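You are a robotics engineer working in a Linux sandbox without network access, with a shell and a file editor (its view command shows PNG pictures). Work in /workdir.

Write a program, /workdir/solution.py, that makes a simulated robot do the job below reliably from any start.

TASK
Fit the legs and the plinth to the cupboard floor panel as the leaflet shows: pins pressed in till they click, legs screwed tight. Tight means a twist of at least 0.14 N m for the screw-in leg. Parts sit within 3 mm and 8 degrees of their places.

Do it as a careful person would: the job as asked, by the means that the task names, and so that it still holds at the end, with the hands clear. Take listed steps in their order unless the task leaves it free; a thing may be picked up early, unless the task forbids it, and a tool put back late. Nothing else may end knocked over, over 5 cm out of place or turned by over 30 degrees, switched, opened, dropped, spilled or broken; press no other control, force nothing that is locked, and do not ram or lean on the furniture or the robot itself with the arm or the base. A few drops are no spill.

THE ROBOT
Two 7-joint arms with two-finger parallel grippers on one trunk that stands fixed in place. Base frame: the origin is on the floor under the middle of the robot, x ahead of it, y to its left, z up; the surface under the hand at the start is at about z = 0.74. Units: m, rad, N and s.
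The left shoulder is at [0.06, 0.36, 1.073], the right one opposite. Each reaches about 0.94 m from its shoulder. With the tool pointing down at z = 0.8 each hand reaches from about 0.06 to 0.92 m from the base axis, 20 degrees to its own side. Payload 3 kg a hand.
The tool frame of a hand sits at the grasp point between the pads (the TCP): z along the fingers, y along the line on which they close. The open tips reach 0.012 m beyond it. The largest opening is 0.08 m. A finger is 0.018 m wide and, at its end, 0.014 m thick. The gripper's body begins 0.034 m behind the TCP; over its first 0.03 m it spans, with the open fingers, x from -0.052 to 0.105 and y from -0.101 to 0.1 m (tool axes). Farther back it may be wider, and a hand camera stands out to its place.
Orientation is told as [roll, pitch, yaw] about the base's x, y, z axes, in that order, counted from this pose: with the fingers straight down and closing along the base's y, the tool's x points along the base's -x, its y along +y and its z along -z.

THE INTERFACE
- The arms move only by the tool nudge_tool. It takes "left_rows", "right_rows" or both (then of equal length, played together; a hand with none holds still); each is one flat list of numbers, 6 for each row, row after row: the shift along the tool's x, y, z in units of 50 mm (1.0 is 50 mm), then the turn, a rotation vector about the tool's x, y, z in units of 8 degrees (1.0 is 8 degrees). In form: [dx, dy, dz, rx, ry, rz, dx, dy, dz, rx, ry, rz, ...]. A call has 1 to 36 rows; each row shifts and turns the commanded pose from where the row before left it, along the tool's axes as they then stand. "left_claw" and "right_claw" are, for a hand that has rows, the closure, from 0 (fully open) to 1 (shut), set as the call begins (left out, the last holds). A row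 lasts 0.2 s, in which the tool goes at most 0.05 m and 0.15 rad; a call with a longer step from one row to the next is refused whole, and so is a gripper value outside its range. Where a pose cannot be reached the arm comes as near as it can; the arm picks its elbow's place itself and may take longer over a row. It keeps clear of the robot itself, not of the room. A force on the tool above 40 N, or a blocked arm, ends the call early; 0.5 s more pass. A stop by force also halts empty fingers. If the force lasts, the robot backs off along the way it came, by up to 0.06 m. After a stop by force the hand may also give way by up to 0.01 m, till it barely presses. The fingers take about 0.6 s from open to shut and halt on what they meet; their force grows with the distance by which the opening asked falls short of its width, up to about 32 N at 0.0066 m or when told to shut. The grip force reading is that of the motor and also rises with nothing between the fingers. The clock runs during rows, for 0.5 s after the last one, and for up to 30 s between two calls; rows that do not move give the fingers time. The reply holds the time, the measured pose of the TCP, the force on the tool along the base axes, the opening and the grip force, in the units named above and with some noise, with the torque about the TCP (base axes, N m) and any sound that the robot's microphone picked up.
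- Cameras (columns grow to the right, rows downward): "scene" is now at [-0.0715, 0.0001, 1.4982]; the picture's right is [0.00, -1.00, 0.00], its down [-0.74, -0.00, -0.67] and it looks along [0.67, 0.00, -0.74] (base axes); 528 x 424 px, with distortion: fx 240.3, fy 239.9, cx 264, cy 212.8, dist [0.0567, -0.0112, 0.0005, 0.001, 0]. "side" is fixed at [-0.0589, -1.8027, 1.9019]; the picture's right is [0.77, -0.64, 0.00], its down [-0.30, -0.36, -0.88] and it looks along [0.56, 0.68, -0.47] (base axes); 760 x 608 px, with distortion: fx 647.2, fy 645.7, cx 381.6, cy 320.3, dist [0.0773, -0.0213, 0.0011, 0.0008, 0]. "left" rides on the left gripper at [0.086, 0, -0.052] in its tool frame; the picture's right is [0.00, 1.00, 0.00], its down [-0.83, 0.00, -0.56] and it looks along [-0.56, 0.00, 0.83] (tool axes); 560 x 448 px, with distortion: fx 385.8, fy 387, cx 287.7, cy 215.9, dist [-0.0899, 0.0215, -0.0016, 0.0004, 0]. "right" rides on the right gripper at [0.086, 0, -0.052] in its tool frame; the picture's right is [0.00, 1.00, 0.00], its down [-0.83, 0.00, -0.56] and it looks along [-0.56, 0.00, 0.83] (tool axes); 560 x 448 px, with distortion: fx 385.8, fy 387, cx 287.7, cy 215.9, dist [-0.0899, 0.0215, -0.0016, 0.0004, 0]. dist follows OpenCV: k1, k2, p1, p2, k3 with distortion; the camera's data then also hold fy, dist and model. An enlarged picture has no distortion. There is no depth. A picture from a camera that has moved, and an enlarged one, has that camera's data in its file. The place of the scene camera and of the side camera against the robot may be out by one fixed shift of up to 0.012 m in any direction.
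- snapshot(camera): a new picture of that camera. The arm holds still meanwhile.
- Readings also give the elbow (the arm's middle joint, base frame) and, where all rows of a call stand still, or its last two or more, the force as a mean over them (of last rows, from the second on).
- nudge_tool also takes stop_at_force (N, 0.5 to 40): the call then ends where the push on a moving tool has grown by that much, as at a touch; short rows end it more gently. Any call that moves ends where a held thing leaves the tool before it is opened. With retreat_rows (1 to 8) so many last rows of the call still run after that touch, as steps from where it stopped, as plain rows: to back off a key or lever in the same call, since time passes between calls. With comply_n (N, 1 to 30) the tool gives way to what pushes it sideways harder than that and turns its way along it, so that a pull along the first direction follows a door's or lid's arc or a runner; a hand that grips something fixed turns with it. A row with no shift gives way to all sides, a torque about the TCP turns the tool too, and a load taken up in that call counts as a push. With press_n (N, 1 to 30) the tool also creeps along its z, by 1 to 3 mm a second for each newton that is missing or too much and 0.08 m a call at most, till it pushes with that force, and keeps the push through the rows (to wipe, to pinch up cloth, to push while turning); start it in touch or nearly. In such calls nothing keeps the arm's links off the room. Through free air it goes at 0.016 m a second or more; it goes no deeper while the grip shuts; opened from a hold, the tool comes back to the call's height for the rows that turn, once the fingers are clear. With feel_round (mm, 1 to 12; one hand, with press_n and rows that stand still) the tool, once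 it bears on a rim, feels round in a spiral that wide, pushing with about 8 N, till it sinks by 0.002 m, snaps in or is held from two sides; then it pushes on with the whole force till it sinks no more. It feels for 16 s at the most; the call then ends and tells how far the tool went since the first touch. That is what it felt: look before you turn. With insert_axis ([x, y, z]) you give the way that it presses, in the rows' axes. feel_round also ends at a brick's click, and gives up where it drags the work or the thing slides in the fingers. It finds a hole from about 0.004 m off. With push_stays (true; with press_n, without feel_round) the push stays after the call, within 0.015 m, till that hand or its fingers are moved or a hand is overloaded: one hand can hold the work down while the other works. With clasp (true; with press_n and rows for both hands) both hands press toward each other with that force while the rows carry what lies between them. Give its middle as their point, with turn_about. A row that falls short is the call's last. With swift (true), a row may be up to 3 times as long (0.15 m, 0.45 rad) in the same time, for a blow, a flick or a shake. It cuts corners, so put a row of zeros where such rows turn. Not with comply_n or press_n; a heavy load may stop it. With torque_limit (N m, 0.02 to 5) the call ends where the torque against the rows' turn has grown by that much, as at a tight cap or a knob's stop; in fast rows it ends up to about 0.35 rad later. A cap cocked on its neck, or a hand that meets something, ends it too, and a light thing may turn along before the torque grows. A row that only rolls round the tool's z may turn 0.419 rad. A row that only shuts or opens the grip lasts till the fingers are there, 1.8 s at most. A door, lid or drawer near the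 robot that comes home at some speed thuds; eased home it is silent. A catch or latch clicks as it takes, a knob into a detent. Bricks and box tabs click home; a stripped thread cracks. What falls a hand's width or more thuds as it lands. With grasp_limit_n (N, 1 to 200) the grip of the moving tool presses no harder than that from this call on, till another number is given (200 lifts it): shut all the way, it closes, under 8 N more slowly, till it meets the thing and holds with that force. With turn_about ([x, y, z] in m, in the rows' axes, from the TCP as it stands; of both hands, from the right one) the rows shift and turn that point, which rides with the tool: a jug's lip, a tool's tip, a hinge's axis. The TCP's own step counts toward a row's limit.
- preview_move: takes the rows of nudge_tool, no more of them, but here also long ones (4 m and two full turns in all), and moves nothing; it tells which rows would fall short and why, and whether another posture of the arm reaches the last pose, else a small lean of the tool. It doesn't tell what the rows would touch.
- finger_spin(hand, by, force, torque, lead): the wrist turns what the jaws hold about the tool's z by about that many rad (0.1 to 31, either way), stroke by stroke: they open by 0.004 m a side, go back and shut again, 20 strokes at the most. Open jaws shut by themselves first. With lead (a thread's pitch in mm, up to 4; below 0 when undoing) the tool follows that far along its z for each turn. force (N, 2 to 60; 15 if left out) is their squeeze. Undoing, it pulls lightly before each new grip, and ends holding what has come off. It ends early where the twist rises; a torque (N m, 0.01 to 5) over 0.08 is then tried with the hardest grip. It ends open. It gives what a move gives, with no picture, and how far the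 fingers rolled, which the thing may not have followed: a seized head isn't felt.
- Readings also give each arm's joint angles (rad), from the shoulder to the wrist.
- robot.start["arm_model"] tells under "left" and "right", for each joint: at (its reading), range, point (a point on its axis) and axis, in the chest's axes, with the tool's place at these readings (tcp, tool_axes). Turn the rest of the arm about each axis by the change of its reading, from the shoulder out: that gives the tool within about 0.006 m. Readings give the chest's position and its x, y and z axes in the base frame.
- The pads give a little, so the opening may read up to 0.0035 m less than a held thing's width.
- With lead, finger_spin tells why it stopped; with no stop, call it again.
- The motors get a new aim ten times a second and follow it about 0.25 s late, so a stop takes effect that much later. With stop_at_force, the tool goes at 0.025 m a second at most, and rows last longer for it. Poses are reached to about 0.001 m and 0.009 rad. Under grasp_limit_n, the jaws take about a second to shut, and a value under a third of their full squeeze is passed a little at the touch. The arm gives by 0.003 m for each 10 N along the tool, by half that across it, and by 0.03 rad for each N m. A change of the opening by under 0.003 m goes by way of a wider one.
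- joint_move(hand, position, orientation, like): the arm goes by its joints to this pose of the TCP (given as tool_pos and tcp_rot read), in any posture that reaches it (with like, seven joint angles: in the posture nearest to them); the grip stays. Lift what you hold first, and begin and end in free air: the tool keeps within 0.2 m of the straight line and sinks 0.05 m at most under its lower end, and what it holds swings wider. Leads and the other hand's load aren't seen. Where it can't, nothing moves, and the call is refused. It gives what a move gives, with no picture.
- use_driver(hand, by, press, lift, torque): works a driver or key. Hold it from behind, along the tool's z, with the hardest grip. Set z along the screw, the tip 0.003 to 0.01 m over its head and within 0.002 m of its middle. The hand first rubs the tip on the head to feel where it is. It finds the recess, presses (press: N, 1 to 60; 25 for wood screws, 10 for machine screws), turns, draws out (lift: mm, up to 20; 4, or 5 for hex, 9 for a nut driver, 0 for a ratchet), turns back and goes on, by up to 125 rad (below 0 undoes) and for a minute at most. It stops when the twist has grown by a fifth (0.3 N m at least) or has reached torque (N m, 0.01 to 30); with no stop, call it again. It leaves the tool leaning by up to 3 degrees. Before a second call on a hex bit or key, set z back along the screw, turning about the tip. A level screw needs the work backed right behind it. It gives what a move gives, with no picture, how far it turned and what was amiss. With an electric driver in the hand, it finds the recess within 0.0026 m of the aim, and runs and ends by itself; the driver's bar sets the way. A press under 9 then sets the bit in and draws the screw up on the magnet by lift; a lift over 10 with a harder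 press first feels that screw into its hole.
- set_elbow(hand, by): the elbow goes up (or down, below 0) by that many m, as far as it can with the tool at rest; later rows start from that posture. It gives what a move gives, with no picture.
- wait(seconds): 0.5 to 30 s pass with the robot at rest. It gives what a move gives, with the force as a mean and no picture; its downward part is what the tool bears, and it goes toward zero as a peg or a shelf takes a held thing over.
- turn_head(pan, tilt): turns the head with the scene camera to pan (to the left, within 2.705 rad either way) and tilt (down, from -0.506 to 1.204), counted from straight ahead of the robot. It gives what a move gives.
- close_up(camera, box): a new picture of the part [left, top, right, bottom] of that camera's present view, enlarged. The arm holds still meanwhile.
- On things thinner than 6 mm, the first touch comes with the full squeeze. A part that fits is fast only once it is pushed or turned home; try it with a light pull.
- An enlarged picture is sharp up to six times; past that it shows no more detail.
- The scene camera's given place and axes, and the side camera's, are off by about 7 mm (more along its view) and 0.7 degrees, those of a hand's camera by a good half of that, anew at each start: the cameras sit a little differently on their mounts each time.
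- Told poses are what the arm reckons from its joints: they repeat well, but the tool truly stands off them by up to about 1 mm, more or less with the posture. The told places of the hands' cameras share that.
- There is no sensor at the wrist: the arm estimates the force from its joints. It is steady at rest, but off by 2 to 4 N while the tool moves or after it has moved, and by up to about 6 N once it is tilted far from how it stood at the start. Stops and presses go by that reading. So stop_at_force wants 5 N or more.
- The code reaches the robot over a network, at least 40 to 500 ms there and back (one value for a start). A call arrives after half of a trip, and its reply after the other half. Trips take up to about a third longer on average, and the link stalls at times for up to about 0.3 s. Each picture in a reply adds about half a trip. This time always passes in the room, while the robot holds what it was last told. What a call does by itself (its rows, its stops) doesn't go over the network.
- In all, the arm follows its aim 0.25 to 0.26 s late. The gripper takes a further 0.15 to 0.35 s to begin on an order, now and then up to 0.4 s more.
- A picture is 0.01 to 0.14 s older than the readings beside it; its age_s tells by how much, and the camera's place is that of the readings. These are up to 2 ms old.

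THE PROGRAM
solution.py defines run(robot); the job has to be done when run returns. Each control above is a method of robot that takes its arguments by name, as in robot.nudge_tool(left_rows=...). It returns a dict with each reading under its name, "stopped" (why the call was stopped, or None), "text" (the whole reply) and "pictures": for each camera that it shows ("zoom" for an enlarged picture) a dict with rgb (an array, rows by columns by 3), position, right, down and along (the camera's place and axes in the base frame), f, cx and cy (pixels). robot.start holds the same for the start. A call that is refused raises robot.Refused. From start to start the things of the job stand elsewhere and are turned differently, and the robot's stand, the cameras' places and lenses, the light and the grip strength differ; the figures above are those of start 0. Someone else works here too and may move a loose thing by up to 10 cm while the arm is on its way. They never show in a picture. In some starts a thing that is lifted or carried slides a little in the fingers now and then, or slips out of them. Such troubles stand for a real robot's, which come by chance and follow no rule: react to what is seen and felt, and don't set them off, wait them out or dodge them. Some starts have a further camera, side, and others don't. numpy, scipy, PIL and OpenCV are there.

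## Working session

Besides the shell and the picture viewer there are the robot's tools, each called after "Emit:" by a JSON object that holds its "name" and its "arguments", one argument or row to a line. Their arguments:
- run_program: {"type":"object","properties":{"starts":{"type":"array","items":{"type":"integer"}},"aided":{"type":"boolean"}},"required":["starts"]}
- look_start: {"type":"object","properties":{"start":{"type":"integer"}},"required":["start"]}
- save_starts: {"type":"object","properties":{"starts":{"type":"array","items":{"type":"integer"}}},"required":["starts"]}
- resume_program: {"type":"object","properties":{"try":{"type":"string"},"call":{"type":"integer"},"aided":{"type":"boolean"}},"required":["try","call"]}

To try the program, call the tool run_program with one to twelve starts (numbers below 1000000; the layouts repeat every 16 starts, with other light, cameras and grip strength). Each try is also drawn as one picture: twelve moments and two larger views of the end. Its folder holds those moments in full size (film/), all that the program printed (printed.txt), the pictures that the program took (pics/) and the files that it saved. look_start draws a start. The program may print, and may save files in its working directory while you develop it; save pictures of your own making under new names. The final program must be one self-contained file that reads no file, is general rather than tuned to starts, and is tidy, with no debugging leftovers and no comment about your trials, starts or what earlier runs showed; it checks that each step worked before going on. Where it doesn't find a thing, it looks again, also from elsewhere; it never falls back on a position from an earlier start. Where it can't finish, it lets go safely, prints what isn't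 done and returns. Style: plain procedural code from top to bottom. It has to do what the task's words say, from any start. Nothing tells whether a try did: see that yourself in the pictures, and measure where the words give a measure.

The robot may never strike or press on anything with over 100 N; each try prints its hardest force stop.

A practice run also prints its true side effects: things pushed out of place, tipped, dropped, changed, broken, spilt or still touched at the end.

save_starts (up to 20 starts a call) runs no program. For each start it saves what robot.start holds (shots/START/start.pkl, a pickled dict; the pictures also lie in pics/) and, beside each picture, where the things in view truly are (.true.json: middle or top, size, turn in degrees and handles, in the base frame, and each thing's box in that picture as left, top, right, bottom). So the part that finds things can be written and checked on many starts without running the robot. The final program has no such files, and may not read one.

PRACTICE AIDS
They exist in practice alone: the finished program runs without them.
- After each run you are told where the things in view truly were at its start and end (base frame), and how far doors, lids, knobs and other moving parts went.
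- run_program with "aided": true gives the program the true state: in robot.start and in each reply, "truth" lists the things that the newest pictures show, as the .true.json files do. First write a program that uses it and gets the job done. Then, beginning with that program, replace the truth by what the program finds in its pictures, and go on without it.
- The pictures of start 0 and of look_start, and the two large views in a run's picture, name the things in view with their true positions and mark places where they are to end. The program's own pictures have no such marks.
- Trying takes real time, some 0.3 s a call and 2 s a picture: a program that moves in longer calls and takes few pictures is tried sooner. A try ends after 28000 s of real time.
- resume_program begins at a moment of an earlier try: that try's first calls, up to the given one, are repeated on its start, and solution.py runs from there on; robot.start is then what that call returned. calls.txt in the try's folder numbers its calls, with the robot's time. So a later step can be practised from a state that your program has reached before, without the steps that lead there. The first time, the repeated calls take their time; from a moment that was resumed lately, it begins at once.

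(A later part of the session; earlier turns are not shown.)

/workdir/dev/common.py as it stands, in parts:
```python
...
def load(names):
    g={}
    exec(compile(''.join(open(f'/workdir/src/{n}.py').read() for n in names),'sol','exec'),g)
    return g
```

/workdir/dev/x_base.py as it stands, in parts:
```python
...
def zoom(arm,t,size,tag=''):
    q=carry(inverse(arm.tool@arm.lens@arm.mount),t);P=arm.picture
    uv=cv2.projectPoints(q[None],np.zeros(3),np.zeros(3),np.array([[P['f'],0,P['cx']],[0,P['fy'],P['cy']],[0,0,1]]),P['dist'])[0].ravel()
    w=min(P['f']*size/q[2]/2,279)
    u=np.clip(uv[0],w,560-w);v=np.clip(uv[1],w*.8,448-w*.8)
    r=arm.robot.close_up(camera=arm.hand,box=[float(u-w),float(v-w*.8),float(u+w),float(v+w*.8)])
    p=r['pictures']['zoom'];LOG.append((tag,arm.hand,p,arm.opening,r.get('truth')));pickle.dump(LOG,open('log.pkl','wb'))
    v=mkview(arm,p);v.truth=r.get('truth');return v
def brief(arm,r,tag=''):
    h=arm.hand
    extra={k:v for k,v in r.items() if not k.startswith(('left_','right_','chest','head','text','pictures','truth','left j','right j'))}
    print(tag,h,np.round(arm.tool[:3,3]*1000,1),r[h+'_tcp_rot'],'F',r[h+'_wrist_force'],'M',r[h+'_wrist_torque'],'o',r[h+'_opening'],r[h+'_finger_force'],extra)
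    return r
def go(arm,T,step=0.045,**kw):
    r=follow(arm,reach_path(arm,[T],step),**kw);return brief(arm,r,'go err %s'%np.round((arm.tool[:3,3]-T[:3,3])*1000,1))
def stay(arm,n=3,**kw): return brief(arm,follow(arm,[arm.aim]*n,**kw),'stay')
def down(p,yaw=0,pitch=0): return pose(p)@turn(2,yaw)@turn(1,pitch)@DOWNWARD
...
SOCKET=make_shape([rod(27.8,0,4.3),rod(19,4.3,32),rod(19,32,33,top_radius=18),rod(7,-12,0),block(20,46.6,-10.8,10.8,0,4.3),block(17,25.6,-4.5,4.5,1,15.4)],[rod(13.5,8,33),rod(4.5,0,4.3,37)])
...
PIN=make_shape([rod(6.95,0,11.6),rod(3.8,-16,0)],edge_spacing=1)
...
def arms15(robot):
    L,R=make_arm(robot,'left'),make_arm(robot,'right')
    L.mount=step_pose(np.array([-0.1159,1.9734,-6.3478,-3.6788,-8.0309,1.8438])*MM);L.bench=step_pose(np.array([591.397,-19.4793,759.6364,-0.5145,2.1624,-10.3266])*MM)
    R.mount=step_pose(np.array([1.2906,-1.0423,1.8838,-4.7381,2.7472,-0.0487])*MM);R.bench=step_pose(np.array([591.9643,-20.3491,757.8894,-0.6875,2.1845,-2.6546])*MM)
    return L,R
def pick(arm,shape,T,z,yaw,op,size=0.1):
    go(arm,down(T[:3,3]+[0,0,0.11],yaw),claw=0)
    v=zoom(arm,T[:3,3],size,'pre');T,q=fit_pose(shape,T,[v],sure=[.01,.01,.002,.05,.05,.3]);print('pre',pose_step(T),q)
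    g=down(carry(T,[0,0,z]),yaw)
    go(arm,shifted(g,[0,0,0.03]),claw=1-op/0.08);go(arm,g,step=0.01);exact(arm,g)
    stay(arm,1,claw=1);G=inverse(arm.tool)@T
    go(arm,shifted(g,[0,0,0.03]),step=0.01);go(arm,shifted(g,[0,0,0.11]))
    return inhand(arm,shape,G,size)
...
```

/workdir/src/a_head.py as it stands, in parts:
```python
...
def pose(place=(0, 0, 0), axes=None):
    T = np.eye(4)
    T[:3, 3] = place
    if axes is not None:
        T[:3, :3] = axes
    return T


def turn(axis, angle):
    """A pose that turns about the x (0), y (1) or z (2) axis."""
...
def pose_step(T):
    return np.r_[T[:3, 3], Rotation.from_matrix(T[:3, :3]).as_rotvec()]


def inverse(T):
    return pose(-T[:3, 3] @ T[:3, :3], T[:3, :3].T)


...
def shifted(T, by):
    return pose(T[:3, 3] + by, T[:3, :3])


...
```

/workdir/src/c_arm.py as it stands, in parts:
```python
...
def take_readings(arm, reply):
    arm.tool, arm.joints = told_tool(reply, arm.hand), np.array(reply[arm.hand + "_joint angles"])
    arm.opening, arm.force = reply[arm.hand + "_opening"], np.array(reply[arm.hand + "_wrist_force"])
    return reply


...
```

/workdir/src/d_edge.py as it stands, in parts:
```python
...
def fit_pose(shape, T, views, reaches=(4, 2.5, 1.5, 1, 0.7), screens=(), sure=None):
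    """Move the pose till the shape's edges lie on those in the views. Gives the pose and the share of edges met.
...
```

View /workdir/v/a.png

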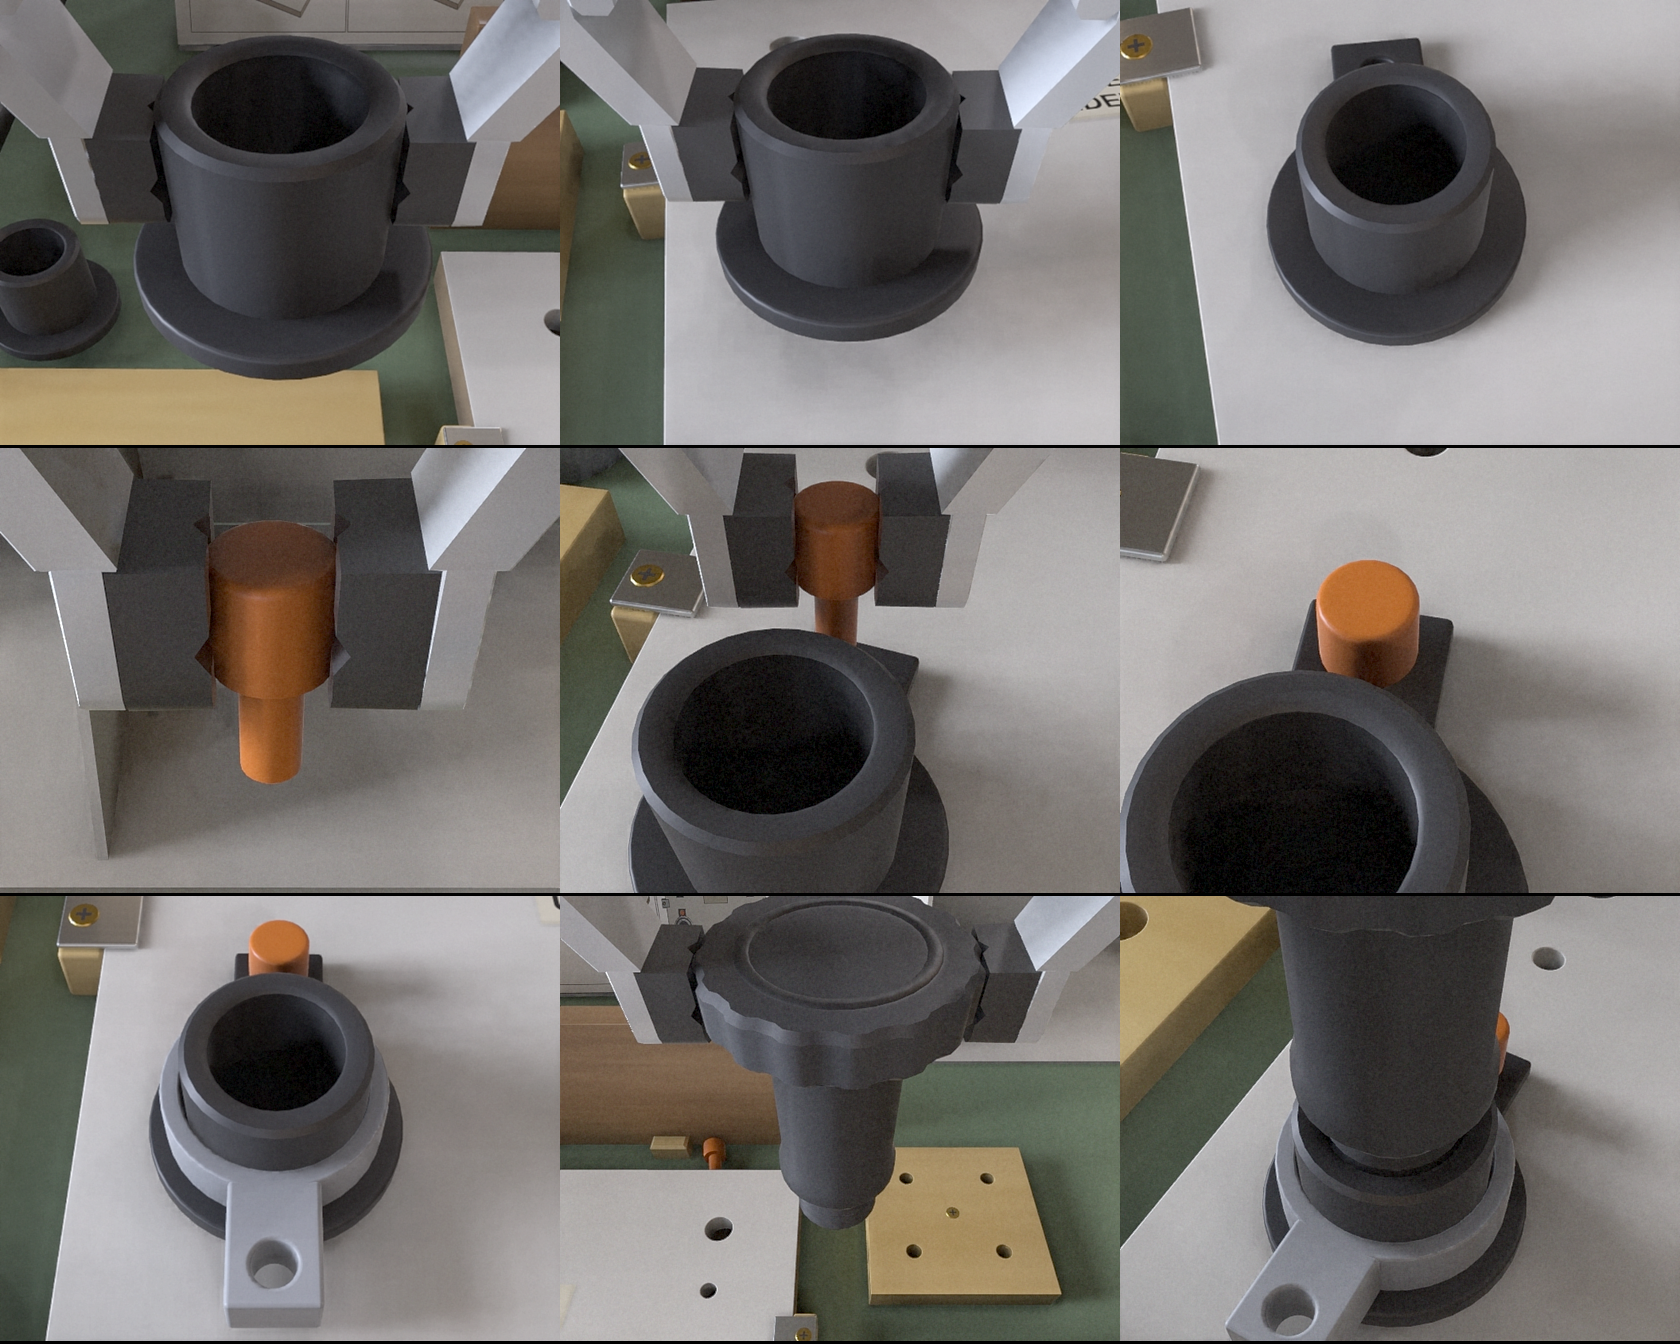

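```bash
cd /workdir; tail -5 runs/005_start15/calls.txt; cat > dev/x2.py <<'E'
def resumed(robot,s=15):
    now=robot.start
    st=pickle.load(open(f'/workdir/shots/{s}/start.pkl','rb'))
    L,R=arms15(Record(start=st))
    r=robot.wait(seconds=0.5)
    for a in (L,R): a.robot=robot;take_readings(a,r);a.aim=a.tool
    return L,R
def odd(r): print('    TEXT',[l for l in r['text'].split('\n') if not l.startswith(('left_','right_','chest','head','time','left j','right j'))])
def run(robot):
    print(list(robot.start.keys()))
    L,R=resumed(robot)
    goal=R.bench@pose([-0.0614,0.1047,0.033])
    go(R,shifted(R.aim,[0,0,0.03]),claw=0)
    go(R,down(goal[:3,3]+[0,0,0.09],0.5));go(R,down(goal[:3,3]+[0,0,0.062],0.5),step=0.01)
    for tq in (0.15,0.2,0.3,0.4,0.6,0.9,1.3,2.0):
        r=take_readings(R,robot.finger_spin(hand='right',by=1.5,force=20,torque=tq,lead=4));R.aim=R.tool;brief(R,r,'spin %s'%tq);odd(r)
        v=zoom(R,goal[:3,3],0.1,'leg in');print([ (t['centre'],t['yaw']) for t in v.truth if 'leg' in t['name'] and abs(t['centre'][1]-0.085)<0.01])
        go(R,down(goal[:3,3]+[0,0,0.062],0.5))
E
cat src/a_head.py src/b_shape.py src/c_arm.py src/d_edge.py dev/x_base.py dev/x2.py > solution.py; grep -n "" runs/005_start15/calls.txt | sed -n 18,42p
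```

```text
97 121.7 s close_up
98 172.9 s finger_spin
99 173.1 s close_up
100 211.6 s finger_spin
101 211.8 s close_up
18:18 19.7 s nudge_tool
19:19 20.5 s nudge_tool
20:20 22.0 s nudge_tool
21:21 23.8 s nudge_tool
22:22 25.9 s nudge_tool
23:23 27.3 s nudge_tool
24:24 27.5 s close_up
25:25 30.4 s nudge_tool
26:26 33.1 s nudge_tool
27:27 33.2 s close_up
28:28 34.9 s nudge_tool
29:29 36.3 s nudge_tool
30:30 37.2 s nudge_tool
31:31 38.1 s nudge_tool
32:32 38.9 s nudge_tool
33:33 40.2 s nudge_tool
34:34 41.6 s nudge_tool
35:35 42.8 s nudge_tool
36:36 43.0 s close_up
37:37 45.7 s nudge_tool
38:38 47.4 s nudge_tool
39:39 47.6 s close_up
40:40 47.8 s close_up
41:41 48.9 s nudge_tool
42:42 49.8 s nudge_tool
```

Emit:
{"name": "resume_program", "arguments": {
  "try": "005_start15",
  "call": 101,
  "aided": true
}}

```text
start 15: the program ran to its end; ended at 323 s after 28 calls; force stops 0; side effects: none; picture: runs/006_start15/film.png
truly, at the start (base frame, m): leg socket middle [0.475, 0.286, 0.767], turned -86.0 degrees; leg socket middle [0.464, 0.16, 0.768], turned -51.0 degrees; leg socket middle [0.668, 0.307, 0.762], turned -20.0 degrees; leg socket middle [0.582, 0.199, 0.767], turned -84.0 degrees; grey ring clip middle [0.776, 0.267, 0.747], turned -179.0 degrees; grey ring clip middle [0.683, 0.197, 0.747], turned 45.0 degrees; short oak plinth middle [0.747, -0.02, 0.789], turned -90.0 degrees; orange locking pin middle [0.711, -0.112, 0.747], turned 101.0 degrees; orange locking pin middle [0.74, -0.301, 0.754], turned -53.0 degrees; orange locking pin middle [0.51, -0.179, 0.754], turned 83.0 degrees; orange locking pin middle [0.419, -0.175, 0.754], turned -61.0 degrees; screw-in leg middle [0.613, -0.192, 0.784], turned 63.0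 degrees; screw-in leg middle [0.438, -0.052, 0.784], turned 33.0 degrees; screw-in leg middle [0.471, -0.377, 0.784], turned 2.0 degrees; screw-in leg middle [0.55, -0.325, 0.789], turned -90.0 degrees; repair wax middle [0.46, -0.45, 0.751], turned -82.0 degrees
truly, at the end (base frame, m): leg socket middle [0.475, 0.286, 0.767], turned -86.0 degrees; leg socket middle [0.464, 0.16, 0.768], turned -51.0 degrees; leg socket middle [0.668, 0.307, 0.762], turned -20.0 degrees; leg socket middle [0.525, 0.093, 0.769], turned 33.0 degrees; grey ring clip middle [0.537, 0.077, 0.77], turned 37.0 degrees; grey ring clip middle [0.683, 0.197, 0.747], turned 45.0 degrees; short oak plinth middle [0.747, -0.02, 0.789], turned -90.0 degrees; orange locking pin middle [0.582, 0.071, 0.772], turned 76.0 degrees; screw-in leg middle [0.53, 0.085, 0.814], turned -144.0 degrees; screw-in leg middle [0.438, -0.052, 0.784], turned 33.0 degrees; screw-in leg middle [0.471, -0.377, 0.784], turned 2.0 degrees; screw-in leg middle [0.55, -0.325, 0.789], turned -90.0 degrees; yellow cross screwdriver middle [0.606, 0.675, 0.833], turned -90.0 degrees
pped': 'the twist at the wrist rose to the torque asked for', 'time': 272.9, 'fingers rolled': 0.035, 'strokes': 2}
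    TEXT ['fingers rolled: 0.035', 'strokes: 2', 'stopped: the twist at the wrist rose to the torque asked for']
[([0.54, 0.085, 0.769], -91.0), ([0.53, 0.085, 0.814], 92.0)]
go err [ 0.5  0.2 -0.2] right [531.4  84.7 852.8] [0.002, -0.004, 0.503] F [0.5, 0.1, 0.0] M [-0.04, 0.1, 0.14] o 0.0702 0.1 {'stopped': None, 'time': 274.2, 'arrived': np.True_}
spin 0.6 right [530.9  84.9 853.8] [0.0, -0.007, 0.302] F [0.0, -1.8, -1.6] M [0.14, 0.0, -0.03] o 0.0692 0.0 {'stopped': 'the twist at the wrist rose to the torque asked for', 'time': 287.4, 'fingers rolled': 0.052, 'strokes': 2}
    TEXT ['fingers rolled: 0.052', 'strokes: 2', 'stopped: the twist at the wrist rose to the torque asked for']
[([0.54, 0.085, 0.769], -92.0), ([0.53, 0.085, 0.814], 91.0)]
go err [-0.3  0.2 -0.4] right [530.6  84.7 852.6] [0.002, 0.002, 0.501] F [-0.3, -1.7, -0.9] M [0.1, 0.09, 0.16] o 0.0692 0.2 {'stopped': None, 'time': 288.7, 'arrived': np.True_}
spin 0.9 right [529.7  87.7 853.9] [0.002, 0.004, -1.002] F [0.4, 1.1, -1.7] M [-0.26, 0.09, 0.25] o 0.0699 0.0 {'stopped': None, 'time': 297.8, 'fingers rolled': 1.501, 'strokes': 2}
    TEXT ['fingers rolled: 1.501', 'strokes: 2']
[([0.534, 0.076, 0.769], -155.0), ([0.53, 0.085, 0.814], 27.0)]
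go err [-0.4  0.1 -1.1] right [530.5  84.6 851.9] [-0.005, 0.003, 0.503] F [0.0, -0.6, -0.1] M [-0.03, 0.16, 0.19] o 0.0699 0.0 {'stopped': None, 'time': 300.9, 'arrived': np.True_}
spin 1.3 right [530.9  85.  851.8] [-0.007, -0.002, -1.002] F [1.0, -0.5, -0.6] M [-0.13, 0.11, 0.28] o 0.0702 0.0 {'stopped': None, 'time': 308.5, 'fingers rolled': 1.501, 'strokes': 2}
    TEXT ['fingers rolled: 1.501', 'strokes: 2']
[([0.522, 0.081, 0.769], 119.0), ([0.53, 0.085, 0.814], -59.0)]
go err [-0.1  0.5 -0.6] right [530.8  85.  852.4] [-0.005, -0.004, 0.511] F [-1.0, -1.0, -0.8] M [0.01, -0.28, 0.16] o 0.0702 0.0 {'stopped': None, 'time': 311.6, 'arrived': np.True_}
spin 2.0 right [529.8  84.8 852.7] [0.0, -0.002, -0.995] F [-1.4, -1.0, -0.7] M [0.17, -0.37, 0.22] o 0.0702 0.0 {'stopped': None, 'time': 319.9, 'fingers rolled': 1.501, 'strokes': 2}
    TEXT ['fingers rolled: 1.501', 'strokes: 2']
[([0.525, 0.093, 0.769], 33.0), ([0.53, 0.085, 0.814], -144.0)]
go err [ 0.3  0.4 -0.8] right [531.2  84.9 852.2] [0.004, -0.002, 0.504] F [-0.2, -0.2, -1.0] M [-0.03, 0.04, 0.08] o 0.0702 0.0 {'stopped': None, 'time': 323.0, 'arrived': np.True_}
```

```bash
cd /workdir; head -22 runs/006_start15/printed.txt | grep -v TEXT| cut -c1-260; cat > dev/x3.py <<'E'
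def resumed(robot,s=15):
    st=pickle.load(open(f'/workdir/shots/{s}/start.pkl','rb'))
    L,R=arms15(Record(start=st))
    r=robot.wait(seconds=0.5)
    for a in (L,R): a.robot=robot;take_readings(a,r);a.aim=a.tool
    return L,R
def odd(r): print('    TEXT',[l for l in r['text'].split('\n') if not l.startswith(('left_','right_','chest','head','time','left j','right j'))])
def tr1(v,name,c):
    print('   truth',[(t['centre'],t['yaw'],t['tilt']) for t in v.truth if name in t['name'] and np.hypot(t['centre'][0]-c[0],t['centre'][1]-c[1])<0.03])
def run(robot):
    L,R=resumed(robot)
    goal=L.bench@pose([-0.0614,0.1047,0])
    # turn the socket square
    go(L,down(goal[:3,3]+[0,0,0.1],-1.57),claw=0.3)
    v=zoom(L,goal[:3,3],0.12);T,q=fit_pose(SOCKET,goal@turn(2,-0.1),[v]);e=pose_step(inverse(goal)@T);print(e*1000,q);tr1(v,'socket',goal[:3,3])
    g=down(T[:3,3]+[0,0,0.026],-1.57);go(L,g,step=0.02);stay(L,1,claw=1)
    odd(go(L,pose(g[:3,3])@turn(2,-e[5])@pose(-g[:3,3])@g));stay(L,1,claw=0.3);go(L,shifted(g,[0,0,0.08]))
    v=zoom(L,goal[:3,3],0.12);T,q=fit_pose(SOCKET,goal,[v]);e=pose_step(inverse(goal)@T);print(e*1000,q);tr1(v,'socket',goal[:3,3])
    go(L,down([0.35,0.42,1.05],0))
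    G=pick(R,PIN,pose([0.74,-0.301,0.756]),0.012,0,0.035,0.06)
    goal=R.bench@pose([-0.0245,0.1047,0.0043])
    G[:3,:3]=inverse(down([0,0,0],0))[:3,:3]
    def tool(dz):
        t=down([0,0,0],0.0)
        return shifted(t,goal[:3,3]+[0,0,dz]-(t@G)[:3,3])
    go(R,tool(0.11));go(R,tool(0.02),step=0.02)
    for i in range(3): stay(R,2)
    for dz in np.arange(0.017,-0.008,-0.002):
        r=go(R,tool(dz));odd(r);r=stay(R,2);print('   dz',dz,(inverse(goal)@R.tool@G)[:3,3]*1000)
        if R.force[2]>30: break
    v=zoom(R,goal[:3,3],0.08,'placed');tr1(v,'pin',goal[:3,3])
    go(R,shifted(R.tool,[0,0,0.002]));stay(R,2)
    go(R,shifted(R.aim,[0,0,0.002]));stay(R,2)
    stay(R,1,claw=0.6)
    go(R,shifted(R.aim,[0,0,0.02]));stay(R,1,claw=1)
    v=zoom(R,goal[:3,3],0.08,'placed');tr1(v,'pin',goal[:3,3])
    t=down(goal[:3,3]+[0,0,0.032],0);go(R,t)
    odd(go(R,shifted(t,[0,0,-0.012]),step=0.004,stop_at_force=6))
    for f in (15,22,30):
        odd(stay(R,8,press_n=f))
        v=zoom(R,goal[:3,3],0.08,'placed');tr1(v,'pin',goal[:3,3])
    stay(R,2);stay(R,2)
    go(R,shifted(R.aim,[0,0,0.02]));stay(R,2);go(R,shifted(R.aim,[0,0,0.02]))
E
cat src/a_head.py src/b_shape.py src/c_arm.py src/d_edge.py dev/x_base.py dev/x3.py > solution.py
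```

```text
['stopped', 'text', 'time', 'left_tool_pos', 'left_tcp_rot', 'left_wrist_force', 'left_wrist_torque', 'left_opening', 'left_finger_force', 'left_joint angles', 'left_elbow', 'right_tool_pos', 'right_tcp_rot', 'right_wrist_force', 'right_wrist_torque', 'right_o
go err [ 0.1 -0.3  0.1] right [527.9  84.3 887.9] [-0.037, -0.014, 1.344] F [-1.5, -0.2, 0.2] M [-0.15, -0.33, 0.23] o 0.0801 0.0 {'stopped': None, 'time': 214.4, 'arrived': np.True_}
go err [-0.7 -0.   0.1] right [530.2  84.5 881.1] [0.005, 0.002, 0.501] F [-1.7, -0.6, 0.5] M [-0.13, -0.21, -0.04] o 0.0801 0.0 {'stopped': None, 'time': 216.5, 'arrived': np.True_}
go err [ 0.5 -0.   0.1] right [531.4  84.5 853.1] [0.005, 0.002, 0.499] F [-0.5, -0.9, 0.7] M [-0.1, -0.22, 0.3] o 0.0801 0.0 {'stopped': None, 'time': 217.8, 'arrived': np.True_}
spin 0.15 right [530.9  84.7 853.6] [0.0, 0.002, 0.414] F [0.6, -0.2, -0.8] M [-0.09, 0.02, 0.1] o 0.0699 0.0 {'stopped': 'the twist at the wrist rose to the torque asked for', 'time': 230.9, 'fingers rolled': 0.052, 'strokes': 2}
[([0.54, 0.085, 0.769], -91.0), ([0.53, 0.085, 0.814], 91.0)]
go err [-0.2  0.1 -0.6] right [530.7  84.6 852.4] [0.0, 0.002, 0.506] F [0.3, 0.3, -0.8] M [-0.23, -0.04, 0.06] o 0.0699 0.0 {'stopped': None, 'time': 232.0, 'arrived': np.True_}
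spin 0.2 right [530.1  85.4 852.6] [-0.004, 0.0, 0.429] F [0.1, -0.1, -1.2] M [0.06, 0.11, 0.19] o 0.0699 0.1 {'stopped': 'the twist at the wrist rose to the torque asked for', 'time': 244.8, 'fingers rolled': 0.052, 'strokes': 2}
[([0.54, 0.085, 0.769], -92.0), ([0.53, 0.085, 0.814], 91.0)]
go err [ 0.6 -0.  -0.1] right [531.5  84.5 852.9] [0.002, -0.005, 0.497] F [0.1, -0.6, -1.0] M [-0.04, 0.07, 0.23] o 0.0699 0.0 {'stopped': None, 'time': 245.9, 'arrived': np.True_}
spin 0.3 right [531.2  85.  853.2] [-0.007, -0.007, 0.41] F [-0.4, -0.4, -0.9] M [-0.26, 0.11, 0.08] o 0.0697 0.0 {'stopped': 'the twist at the wrist rose to the torque asked for', 'time': 258.8, 'fingers rolled': 0.035, 'strokes': 2}
[([0.54, 0.085, 0.769], -90.0), ([0.53, 0.085, 0.814], 92.0)]
go err [ 0.2 -0.5  0.3] right [531.1  84.  853.3] [0.007, 0.002, 0.497] F [-0.9, 1.0, -1.6] M [-0.24, 0.01, 0.15] o 0.0697 0.0 {'stopped': None, 'time': 259.9, 'arrived': np.True_}
spin 0.4 right [529.9  84.6 853.8] [0.003, -0.002, 0.349] F [0.0, -0.1, -0.1] M [-0.07, 0.07, 0.22] o 0.0702 0.0 {'stopped': 'the twist at the wrist rose to the torque asked for', 'time': 272.9, 'fingers rolled': 0.035, 'strokes': 2}
[([0.54, 0.085, 0.769], -91.0), ([0.53, 0.085, 0.814], 92.0)]
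go err [ 0.5  0.2 -0.2] right [531.4  84.7 852.8] [0.002, -0.004, 0.503] F [0.5, 0.1, 0.0] M [-0.04, 0.1, 0.14] o 0.0702 0.1 {'stopped': None, 'time': 274.2, 'arrived': np.True_}
spin 0.6 right [530.9  84.9 853.8] [0.0, -0.007, 0.302] F [0.0, -1.8, -1.6] M [0.14, 0.0, -0.03] o 0.0692 0.0 {'stopped': 'the twist at the wrist rose to the torque asked for', 'time': 287.4, 'fingers rolled': 0.052, 'strokes': 2}
```

Emit:
{"name": "resume_program", "arguments": {
  "try": "005_start15",
  "call": 24,
  "aided": true
}}

```text
start 15: the program ran to its end; ended at 92 s after 56 calls; force stops 1, the hardest at 40 N; side effects: none; picture: runs/007_start15/film.png
truly, at the start (base frame, m): leg socket middle [0.475, 0.286, 0.767], turned -86.0 degrees; leg socket middle [0.464, 0.16, 0.768], turned -51.0 degrees; leg socket middle [0.668, 0.307, 0.762], turned -20.0 degrees; leg socket middle [0.582, 0.199, 0.767], turned -84.0 degrees; grey ring clip middle [0.776, 0.267, 0.747], turned -179.0 degrees; grey ring clip middle [0.683, 0.197, 0.747], turned 45.0 degrees; short oak plinth middle [0.747, -0.02, 0.789], turned -90.0 degrees; orange locking pin middle [0.711, -0.112, 0.747], turned 101.0 degrees; orange locking pin middle [0.74, -0.301, 0.754], turned -53.0 degrees; orange locking pin middle [0.51, -0.179, 0.754], turned 83.0 degrees; orange locking pin middle [0.419, -0.175, 0.754], turned -61.0 degrees; screw-in leg middle [0.613, -0.192, 0.784], turned 63.0 degrees; screw-in leg middle [0.438, -0.052, 0.784], turned 33.0 degrees; screw-in leg middle [0.471, -0.377, 0.784], turned 2.0 degrees; screw-in leg middle [0.55, -0.325, 0.789], turned -90.0 degrees; repair wax middle [0.46, -0.45, 0.751], turned -82.0 degrees
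truly, at the end (base frame, m): leg socket middle [0.475, 0.286, 0.767], turned -86.0 degrees; leg socket middle [0.464, 0.16, 0.768], turned -51.0 degrees; leg socket middle [0.668, 0.307, 0.762], turned -20.0 degrees; leg socket middle [0.54, 0.085, 0.769], turned -92.0 degrees; grey ring clip middle [0.776, 0.267, 0.747], turned -179.0 degrees; grey ring clip middle [0.683, 0.197, 0.747], turned 45.0 degrees; short oak plinth middle [0.747, -0.02, 0.789], turned -90.0 degrees; orange locking pin middle [0.598, -0.016, 0.765], turned -70.0 degrees; screw-in leg middle [0.613, -0.192, 0.784], turned 63.0 degrees; screw-in leg middle [0.438, -0.052, 0.784], turned 33.0 degrees; screw-in leg middle [0.471, -0.377, 0.784], turned 2.0 degrees; screw-in leg middle [0.55, -0.325, 0.789], turned -90.0 degrees; yellow cross screwdriver middle [0.606, 0.675, 0.833], turned -90.0 degrees; cupboard base leaflet middle [1.001, 0.063, 0.873], turned -89.0 degrees
[ 0.8 -0.2 -0.1] right [568.6  84.2 782.1] [-0.002, -0.002, 0.0] F [0.2, -0.1, -1.7] M [-0.01, 0.12, 0.24] o 0.0 31.2 {'stopped': None, 'time': 80.3, 'arrived': np.True_}
    TEXT []
stay right [568.5  84.2 775.6] [-0.002, -0.002, 0.0] F [-0.6, 0.3, -1.2] M [-0.25, -0.13, 0.19] o 0.0 1.0 {'stopped': 'stopped in row 3 (right hand): the force on the tool passed its limit at 40 N (the readings are from after the stop); the commanded pose is now the measured one', 'time': 81.4, 'stops so far': '1, the hardest at 40 N', 'stopped in row 3 (right hand)': 'the force on the tool passed its limit at 40 N (the readings are from after the stop); the commanded pose is now the measured one', 'arrived': False}
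    TEXT ['stops so far: 1, the hardest at 40 N', 'stopped in row 3 (right hand): the force on the tool passed its limit at 40 N (the readings are from after the stop); the commanded pose is now the measured one']
   truth []
stay right [568.8  84.5 775.5] [0.0, -0.002, 0.004] F [-9.6, -8.4, 23.1] M [-0.26, 0.18, 0.24] o 0.0 0.1 {'stopped': None, 'time': 83.9, 'stops so far': '1, the hardest at 40 N', 'arrived': np.True_}
    TEXT ['stops so far: 1, the hardest at 40 N']
   truth []
stay right [568.9  84.5 775.5] [0.0, -0.002, 0.004] F [-12.5, -11.4, 31.3] M [-0.36, 0.21, 0.34] o 0.0 0.1 {'stopped': None, 'time': 86.4, 'stops so far': '1, the hardest at 40 N', 'arrived': np.True_}
    TEXT ['stops so far: 1, the hardest at 40 N']
   truth []
stay right [568.9  84.5 775.5] [0.0, -0.002, 0.004] F [-12.4, -11.4, 31.2] M [-0.31, 0.18, 0.32] o 0.0 0.2 {'stopped': None, 'time': 87.7, 'stops so far': '1, the hardest at 40 N', 'arrived': np.True_}
stay right [568.9  84.5 775.5] [0.0, -0.002, 0.004] F [-12.6, -11.4, 31.3] M [-0.3, 0.18, 0.33] o 0.0 0.0 {'stopped': None, 'time': 88.8, 'stops so far': '1, the hardest at 40 N', 'arrived': np.True_}
go err [ -0.5  -0.2 -16. ] right [568.4  84.3 779.5] [-0.002, -0.002, 0.0] F [0.1, 0.5, -0.9] M [-0.07, -0.04, 0.08] o 0.0 0.0 {'stopped': None, 'time': 89.6, 'stops so far': '1, the hardest at 40 N', 'arrived': np.False_}
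stay right [568.5  84.3 779.9] [-0.002, -0.002, 0.0] F [0.1, 0.8, -0.7] M [-0.14, 0.04, -0.04] o 0.0 0.1 {'stopped': None, 'time': 90.7, 'stops so far': '1, the hardest at 40 N', 'arrived': np.True_}
go err [ 0.1 -0.2 -0.5] right [568.5  84.1 799. ] [-0.002, -0.002, 0.0] F [1.4, 1.3, -0.9] M [-0.2, 0.14, 0.07] o 0.0 0.1 {'stopped': None, 'time': 91.6, 'stops so far': '1, the hardest at 40 N', 'arrived': np.True_}
```

```bash
cd /workdir; cat runs/007_start15/printed.txt | sed -e "s/'arrived': np.True_//; s/'stopped': None, //; s/ M \[[^]]*\]//" | grep -v "TEXT \[\]" | grep -v exact | cut -c1-190 | head -110
```

```text
go err [0.7 0.2 1.3] left [531.8  86.  861. ] [0.005, 0.0, -1.576] F [-0.5, -2.4, 1.7] o 0.0562 0.1 {'time': 31.4, }
[ 7.36434914e-02 -3.06731495e-01 -2.92961273e-01  1.20775584e+01
 -3.05066454e+00 -1.43235650e+02] 0.8499594121328463
   truth [([0.54, 0.084, 0.769], -98.0, 0)]
go err [ 0.5 -0.   0.9] left [531.7  85.5 786.3] [0.004, 0.0, -1.571] F [0.2, -2.5, 0.7] o 0.0562 0.1 {'time': 33.1, }
stay left [531.   84.9 787.5] [0.009, -0.005, -1.572] F [-5.9, -2.4, 7.8] o 0.0367 39.6 {'time': 35.1, }
go err [-0.3 -0.7  2. ] left [530.9  84.8 787.4] [0.009, -0.004, -1.433] F [-6.2, -2.9, 4.4] o 0.0367 40.3 {'time': 36.1, }
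stay left [530.8  84.8 787.5] [0.007, -0.002, -1.431] F [-2.2, -2.1, 0.9] o 0.0556 0.0 {'time': 37.8, }
go err [ 0.1 -0.2  0.5] left [531.3  85.3 865.9] [0.002, -0.002, -1.575] F [-0.7, -1.7, 0.4] o 0.0556 0.1 {'time': 38.9, }
[ -0.21152885  -1.13302709  -0.34806842  11.18410694  -3.1099935
 -49.3229571 ] 0.83366983120872
   truth [([0.54, 0.084, 0.769], -93.0, 0)]
go err [ 0.5  0.2 -0.7] left [ 350.5  420.2 1049.3] [-0.005, -0.004, -0.002] F [0.3, -2.2, -0.6] o 0.0556 0.0 {'time': 42.2, }
go err [-0.3  0.5  0.6] right [ 739.7 -300.5  866.6] [0.0, 0.004, 0.0] F [-0.7, 0.6, 1.0] o 0.0801 0.1 {'time': 44.9, }
pre [ 0.74155133 -0.30094573  0.75542509 -0.00140814 -0.02291675 -0.06792713] 0.9426574896630565
go err [-0.1 -0.7  0.2] right [ 741.2 -301.6  797.6] [0.0, 0.004, 0.0] F [-0.8, 1.3, -0.2] o 0.0354 0.1 {'time': 46.3, }
go err [-0.4 -0.5  0.7] right [ 740.9 -301.4  768.1] [0.0, 0.004, 0.0] F [-0.2, 1.0, -0.6] o 0.0354 0.0 {'time': 47.8, }
stay right [ 741.6 -300.6  767.7] [-0.002, -0.005, 0.0] F [0.8, 0.4, -0.1] o 0.0127 40.0 {'time': 51.6, }
go err [ 0.  -0.1  0.4] right [ 741.3 -301.   797.8] [0.0, 0.0, 0.0] F [-0.2, -0.4, -0.3] o 0.0127 40.1 {'time': 53.1, }
go err [0.3 0.1 0.4] right [ 741.6 -300.8  877.8] [0.0, 0.002, 0.0] F [0.1, -1.4, -1.5] o 0.0127 40.5 {'time': 54.2, }
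held [ -3.2   0.9   3.6 -23.8 -56.8 -23.4] 0.8326030675435487 in tool [3.3 0.8 8.8]
go err [1.4 0.2 1. ] right [572.5  83.8 881.9] [-0.002, 0.0, 0.0] F [1.1, -0.8, -1.0] o 0.0127 39.7 {'time': 57.1, }
go err [0.6 0.6 1.4] right [571.7  84.2 792.3] [0.0, 0.0, 0.0] F [-0.2, 0.2, -0.6] o 0.0127 40.0 {'time': 58.8, }
stay right [571.6  84.  792.1] [0.0, 0.0, 0.0] F [0.0, -0.1, -1.0] o 0.0127 40.2 {'time': 59.8, }
stay right [571.6  84.  792.1] [0.0, 0.0, 0.0] F [-0.1, -0.1, -0.9] o 0.0127 40.1 {'time': 60.9, }
stay right [571.6  84.  792.1] [0.0, 0.0, 0.0] F [-0.2, -0.3, -0.9] o 0.0127 40.0 {'time': 61.9, }
go err [0.7 0.5 2.8] right [571.8  84.1 790.7] [0.0, 0.0, 0.0] F [-1.5, -0.5, 2.8] o 0.0125 40.5 {'time': 62.8, }
stay right [571.9  84.2 790.7] [0.0, 0.0, 0.0] F [-1.4, -0.4, 2.5] o 0.0125 40.5 {'time': 63.8, }
   dz 0.017 [ 0.76846642  0.56577344 19.75817321]
go err [1.1 0.8 4.7] right [572.2  84.4 790.6] [0.0, 0.0, 0.0] F [-2.3, -1.4, 5.7] o 0.0125 39.8 {'time': 64.7, 'arrived': np.False_}
stay right [572.2  84.5 790.6] [0.0, 0.0, 0.0] F [-2.2, -1.2, 5.5] o 0.0125 40.1 {'time': 65.8, }
   dz 0.015000000000000001 [ 1.06788641  0.8666375  19.65903448]
go err [1.1 0.9 6.7] right [572.2  84.5 790.6] [0.004, -0.005, 0.0] F [-2.9, -3.4, 17.8] o 0.0127 39.7 {'time': 66.6, 'arrived': np.False_}
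stay right [572.3  84.7 790.4] [0.004, -0.005, 0.0] F [-2.6, -2.9, 17.7] o 0.0127 39.9 {'time': 67.7, }
   dz 0.013000000000000001 [ 1.21161907  1.10225268 19.44619758]
go err [1.7 1.3 8.1] right [572.8  84.9 790. ] [0.007, -0.009, 0.0] F [-4.4, -3.8, 32.0] o 0.0127 40.0 {'time': 68.5, 'arrived': np.False_}
stay right [572.8  85.  790. ] [0.007, -0.009, 0.0] F [-3.9, -3.4, 31.9] o 0.0127 40.4 {'time': 69.6, }
   dz 0.011000000000000001 [ 1.74679603  1.4302616  19.03702874]
   truth [([0.571, 0.085, 0.777], -53.0, 1)]
go err [ 0.1  0.2 -2. ] right [572.9  85.2 790. ] [0.007, -0.011, 0.0] F [-1.8, -2.5, 28.3] o 0.0127 39.9 {'time': 70.7, }
stay right [572.9  85.3 790. ] [0.007, -0.011, 0.0] F [-1.6, -2.2, 28.3] o 0.0127 39.8 {'time': 71.8, }
go err [ 0.1  0.4 -3.9] right [572.9  85.4 790.1] [0.007, -0.011, 0.0] F [-0.4, -1.2, 24.4] o 0.0127 40.0 {'time': 72.6, }
stay right [572.8  85.4 790.1] [0.007, -0.011, 0.0] F [-0.5, -1.2, 24.4] o 0.0127 40.1 {'time': 73.7, }
stay right [572.8  85.3 790. ] [0.007, -0.011, 0.0] F [-0.4, 0.6, -0.4] o 0.0317 0.0 {'time': 75.4, 'arrived': np.False_}
go err [ -3.4  -2.5 -14.3] right [569.4  82.8 795.7] [-0.001, 0.007, 0.0] F [-0.5, 0.3, -1.2] o 0.0317 0.1 {'time': 76.4, 'arrived': np.False_}
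stay right [569.4  82.7 795.5] [-0.001, 0.007, 0.0] F [-0.4, 0.4, -0.9] o 0.0 30.9 {'time': 77.7, }
   truth []
go err [ 0.5 -0.5 -0.4] right [568.3  83.9 793.8] [-0.002, -0.002, 0.0] F [-0.2, -0.2, -1.4] o 0.0 31.3 {'time': 78.8, }
go err [ 0.8 -0.2 -0.1] right [568.6  84.2 782.1] [-0.002, -0.002, 0.0] F [0.2, -0.1, -1.7] o 0.0 31.2 {'time': 80.3, }
stay right [568.5  84.2 775.6] [-0.002, -0.002, 0.0] F [-0.6, 0.3, -1.2] o 0.0 1.0 {'stopped': 'stopped in row 3 (right hand): the force on the tool passed its limit at 40 N (the readings ar
    TEXT ['stops so far: 1, the hardest at 40 N', 'stopped in row 3 (right hand): the force on the tool passed its limit at 40 N (the readings are from after the stop); the commanded pose is
   truth []
stay right [568.8  84.5 775.5] [0.0, -0.002, 0.004] F [-9.6, -8.4, 23.1] o 0.0 0.1 {'time': 83.9, 'stops so far': '1, the hardest at 40 N', }
    TEXT ['stops so far: 1, the hardest at 40 N']
   truth []
stay right [568.9  84.5 775.5] [0.0, -0.002, 0.004] F [-12.5, -11.4, 31.3] o 0.0 0.1 {'time': 86.4, 'stops so far': '1, the hardest at 40 N', }
    TEXT ['stops so far: 1, the hardest at 40 N']
   truth []
stay right [568.9  84.5 775.5] [0.0, -0.002, 0.004] F [-12.4, -11.4, 31.2] o 0.0 0.2 {'time': 87.7, 'stops so far': '1, the hardest at 40 N', }
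stay right [568.9  84.5 775.5] [0.0, -0.002, 0.004] F [-12.6, -11.4, 31.3] o 0.0 0.0 {'time': 88.8, 'stops so far': '1, the hardest at 40 N', }
go err [ -0.5  -0.2 -16. ] right [568.4  84.3 779.5] [-0.002, -0.002, 0.0] F [0.1, 0.5, -0.9] o 0.0 0.0 {'time': 89.6, 'stops so far': '1, the hardest at 40 N', 'arrived': np.False_}
stay right [568.5  84.3 779.9] [-0.002, -0.002, 0.0] F [0.1, 0.8, -0.7] o 0.0 0.1 {'time': 90.7, 'stops so far': '1, the hardest at 40 N', }
go err [ 0.1 -0.2 -0.5] right [568.5  84.1 799. ] [-0.002, -0.002, 0.0] F [1.4, 1.3, -0.9] o 0.0 0.1 {'time': 91.6, 'stops so far': '1, the hardest at 40 N', }
```

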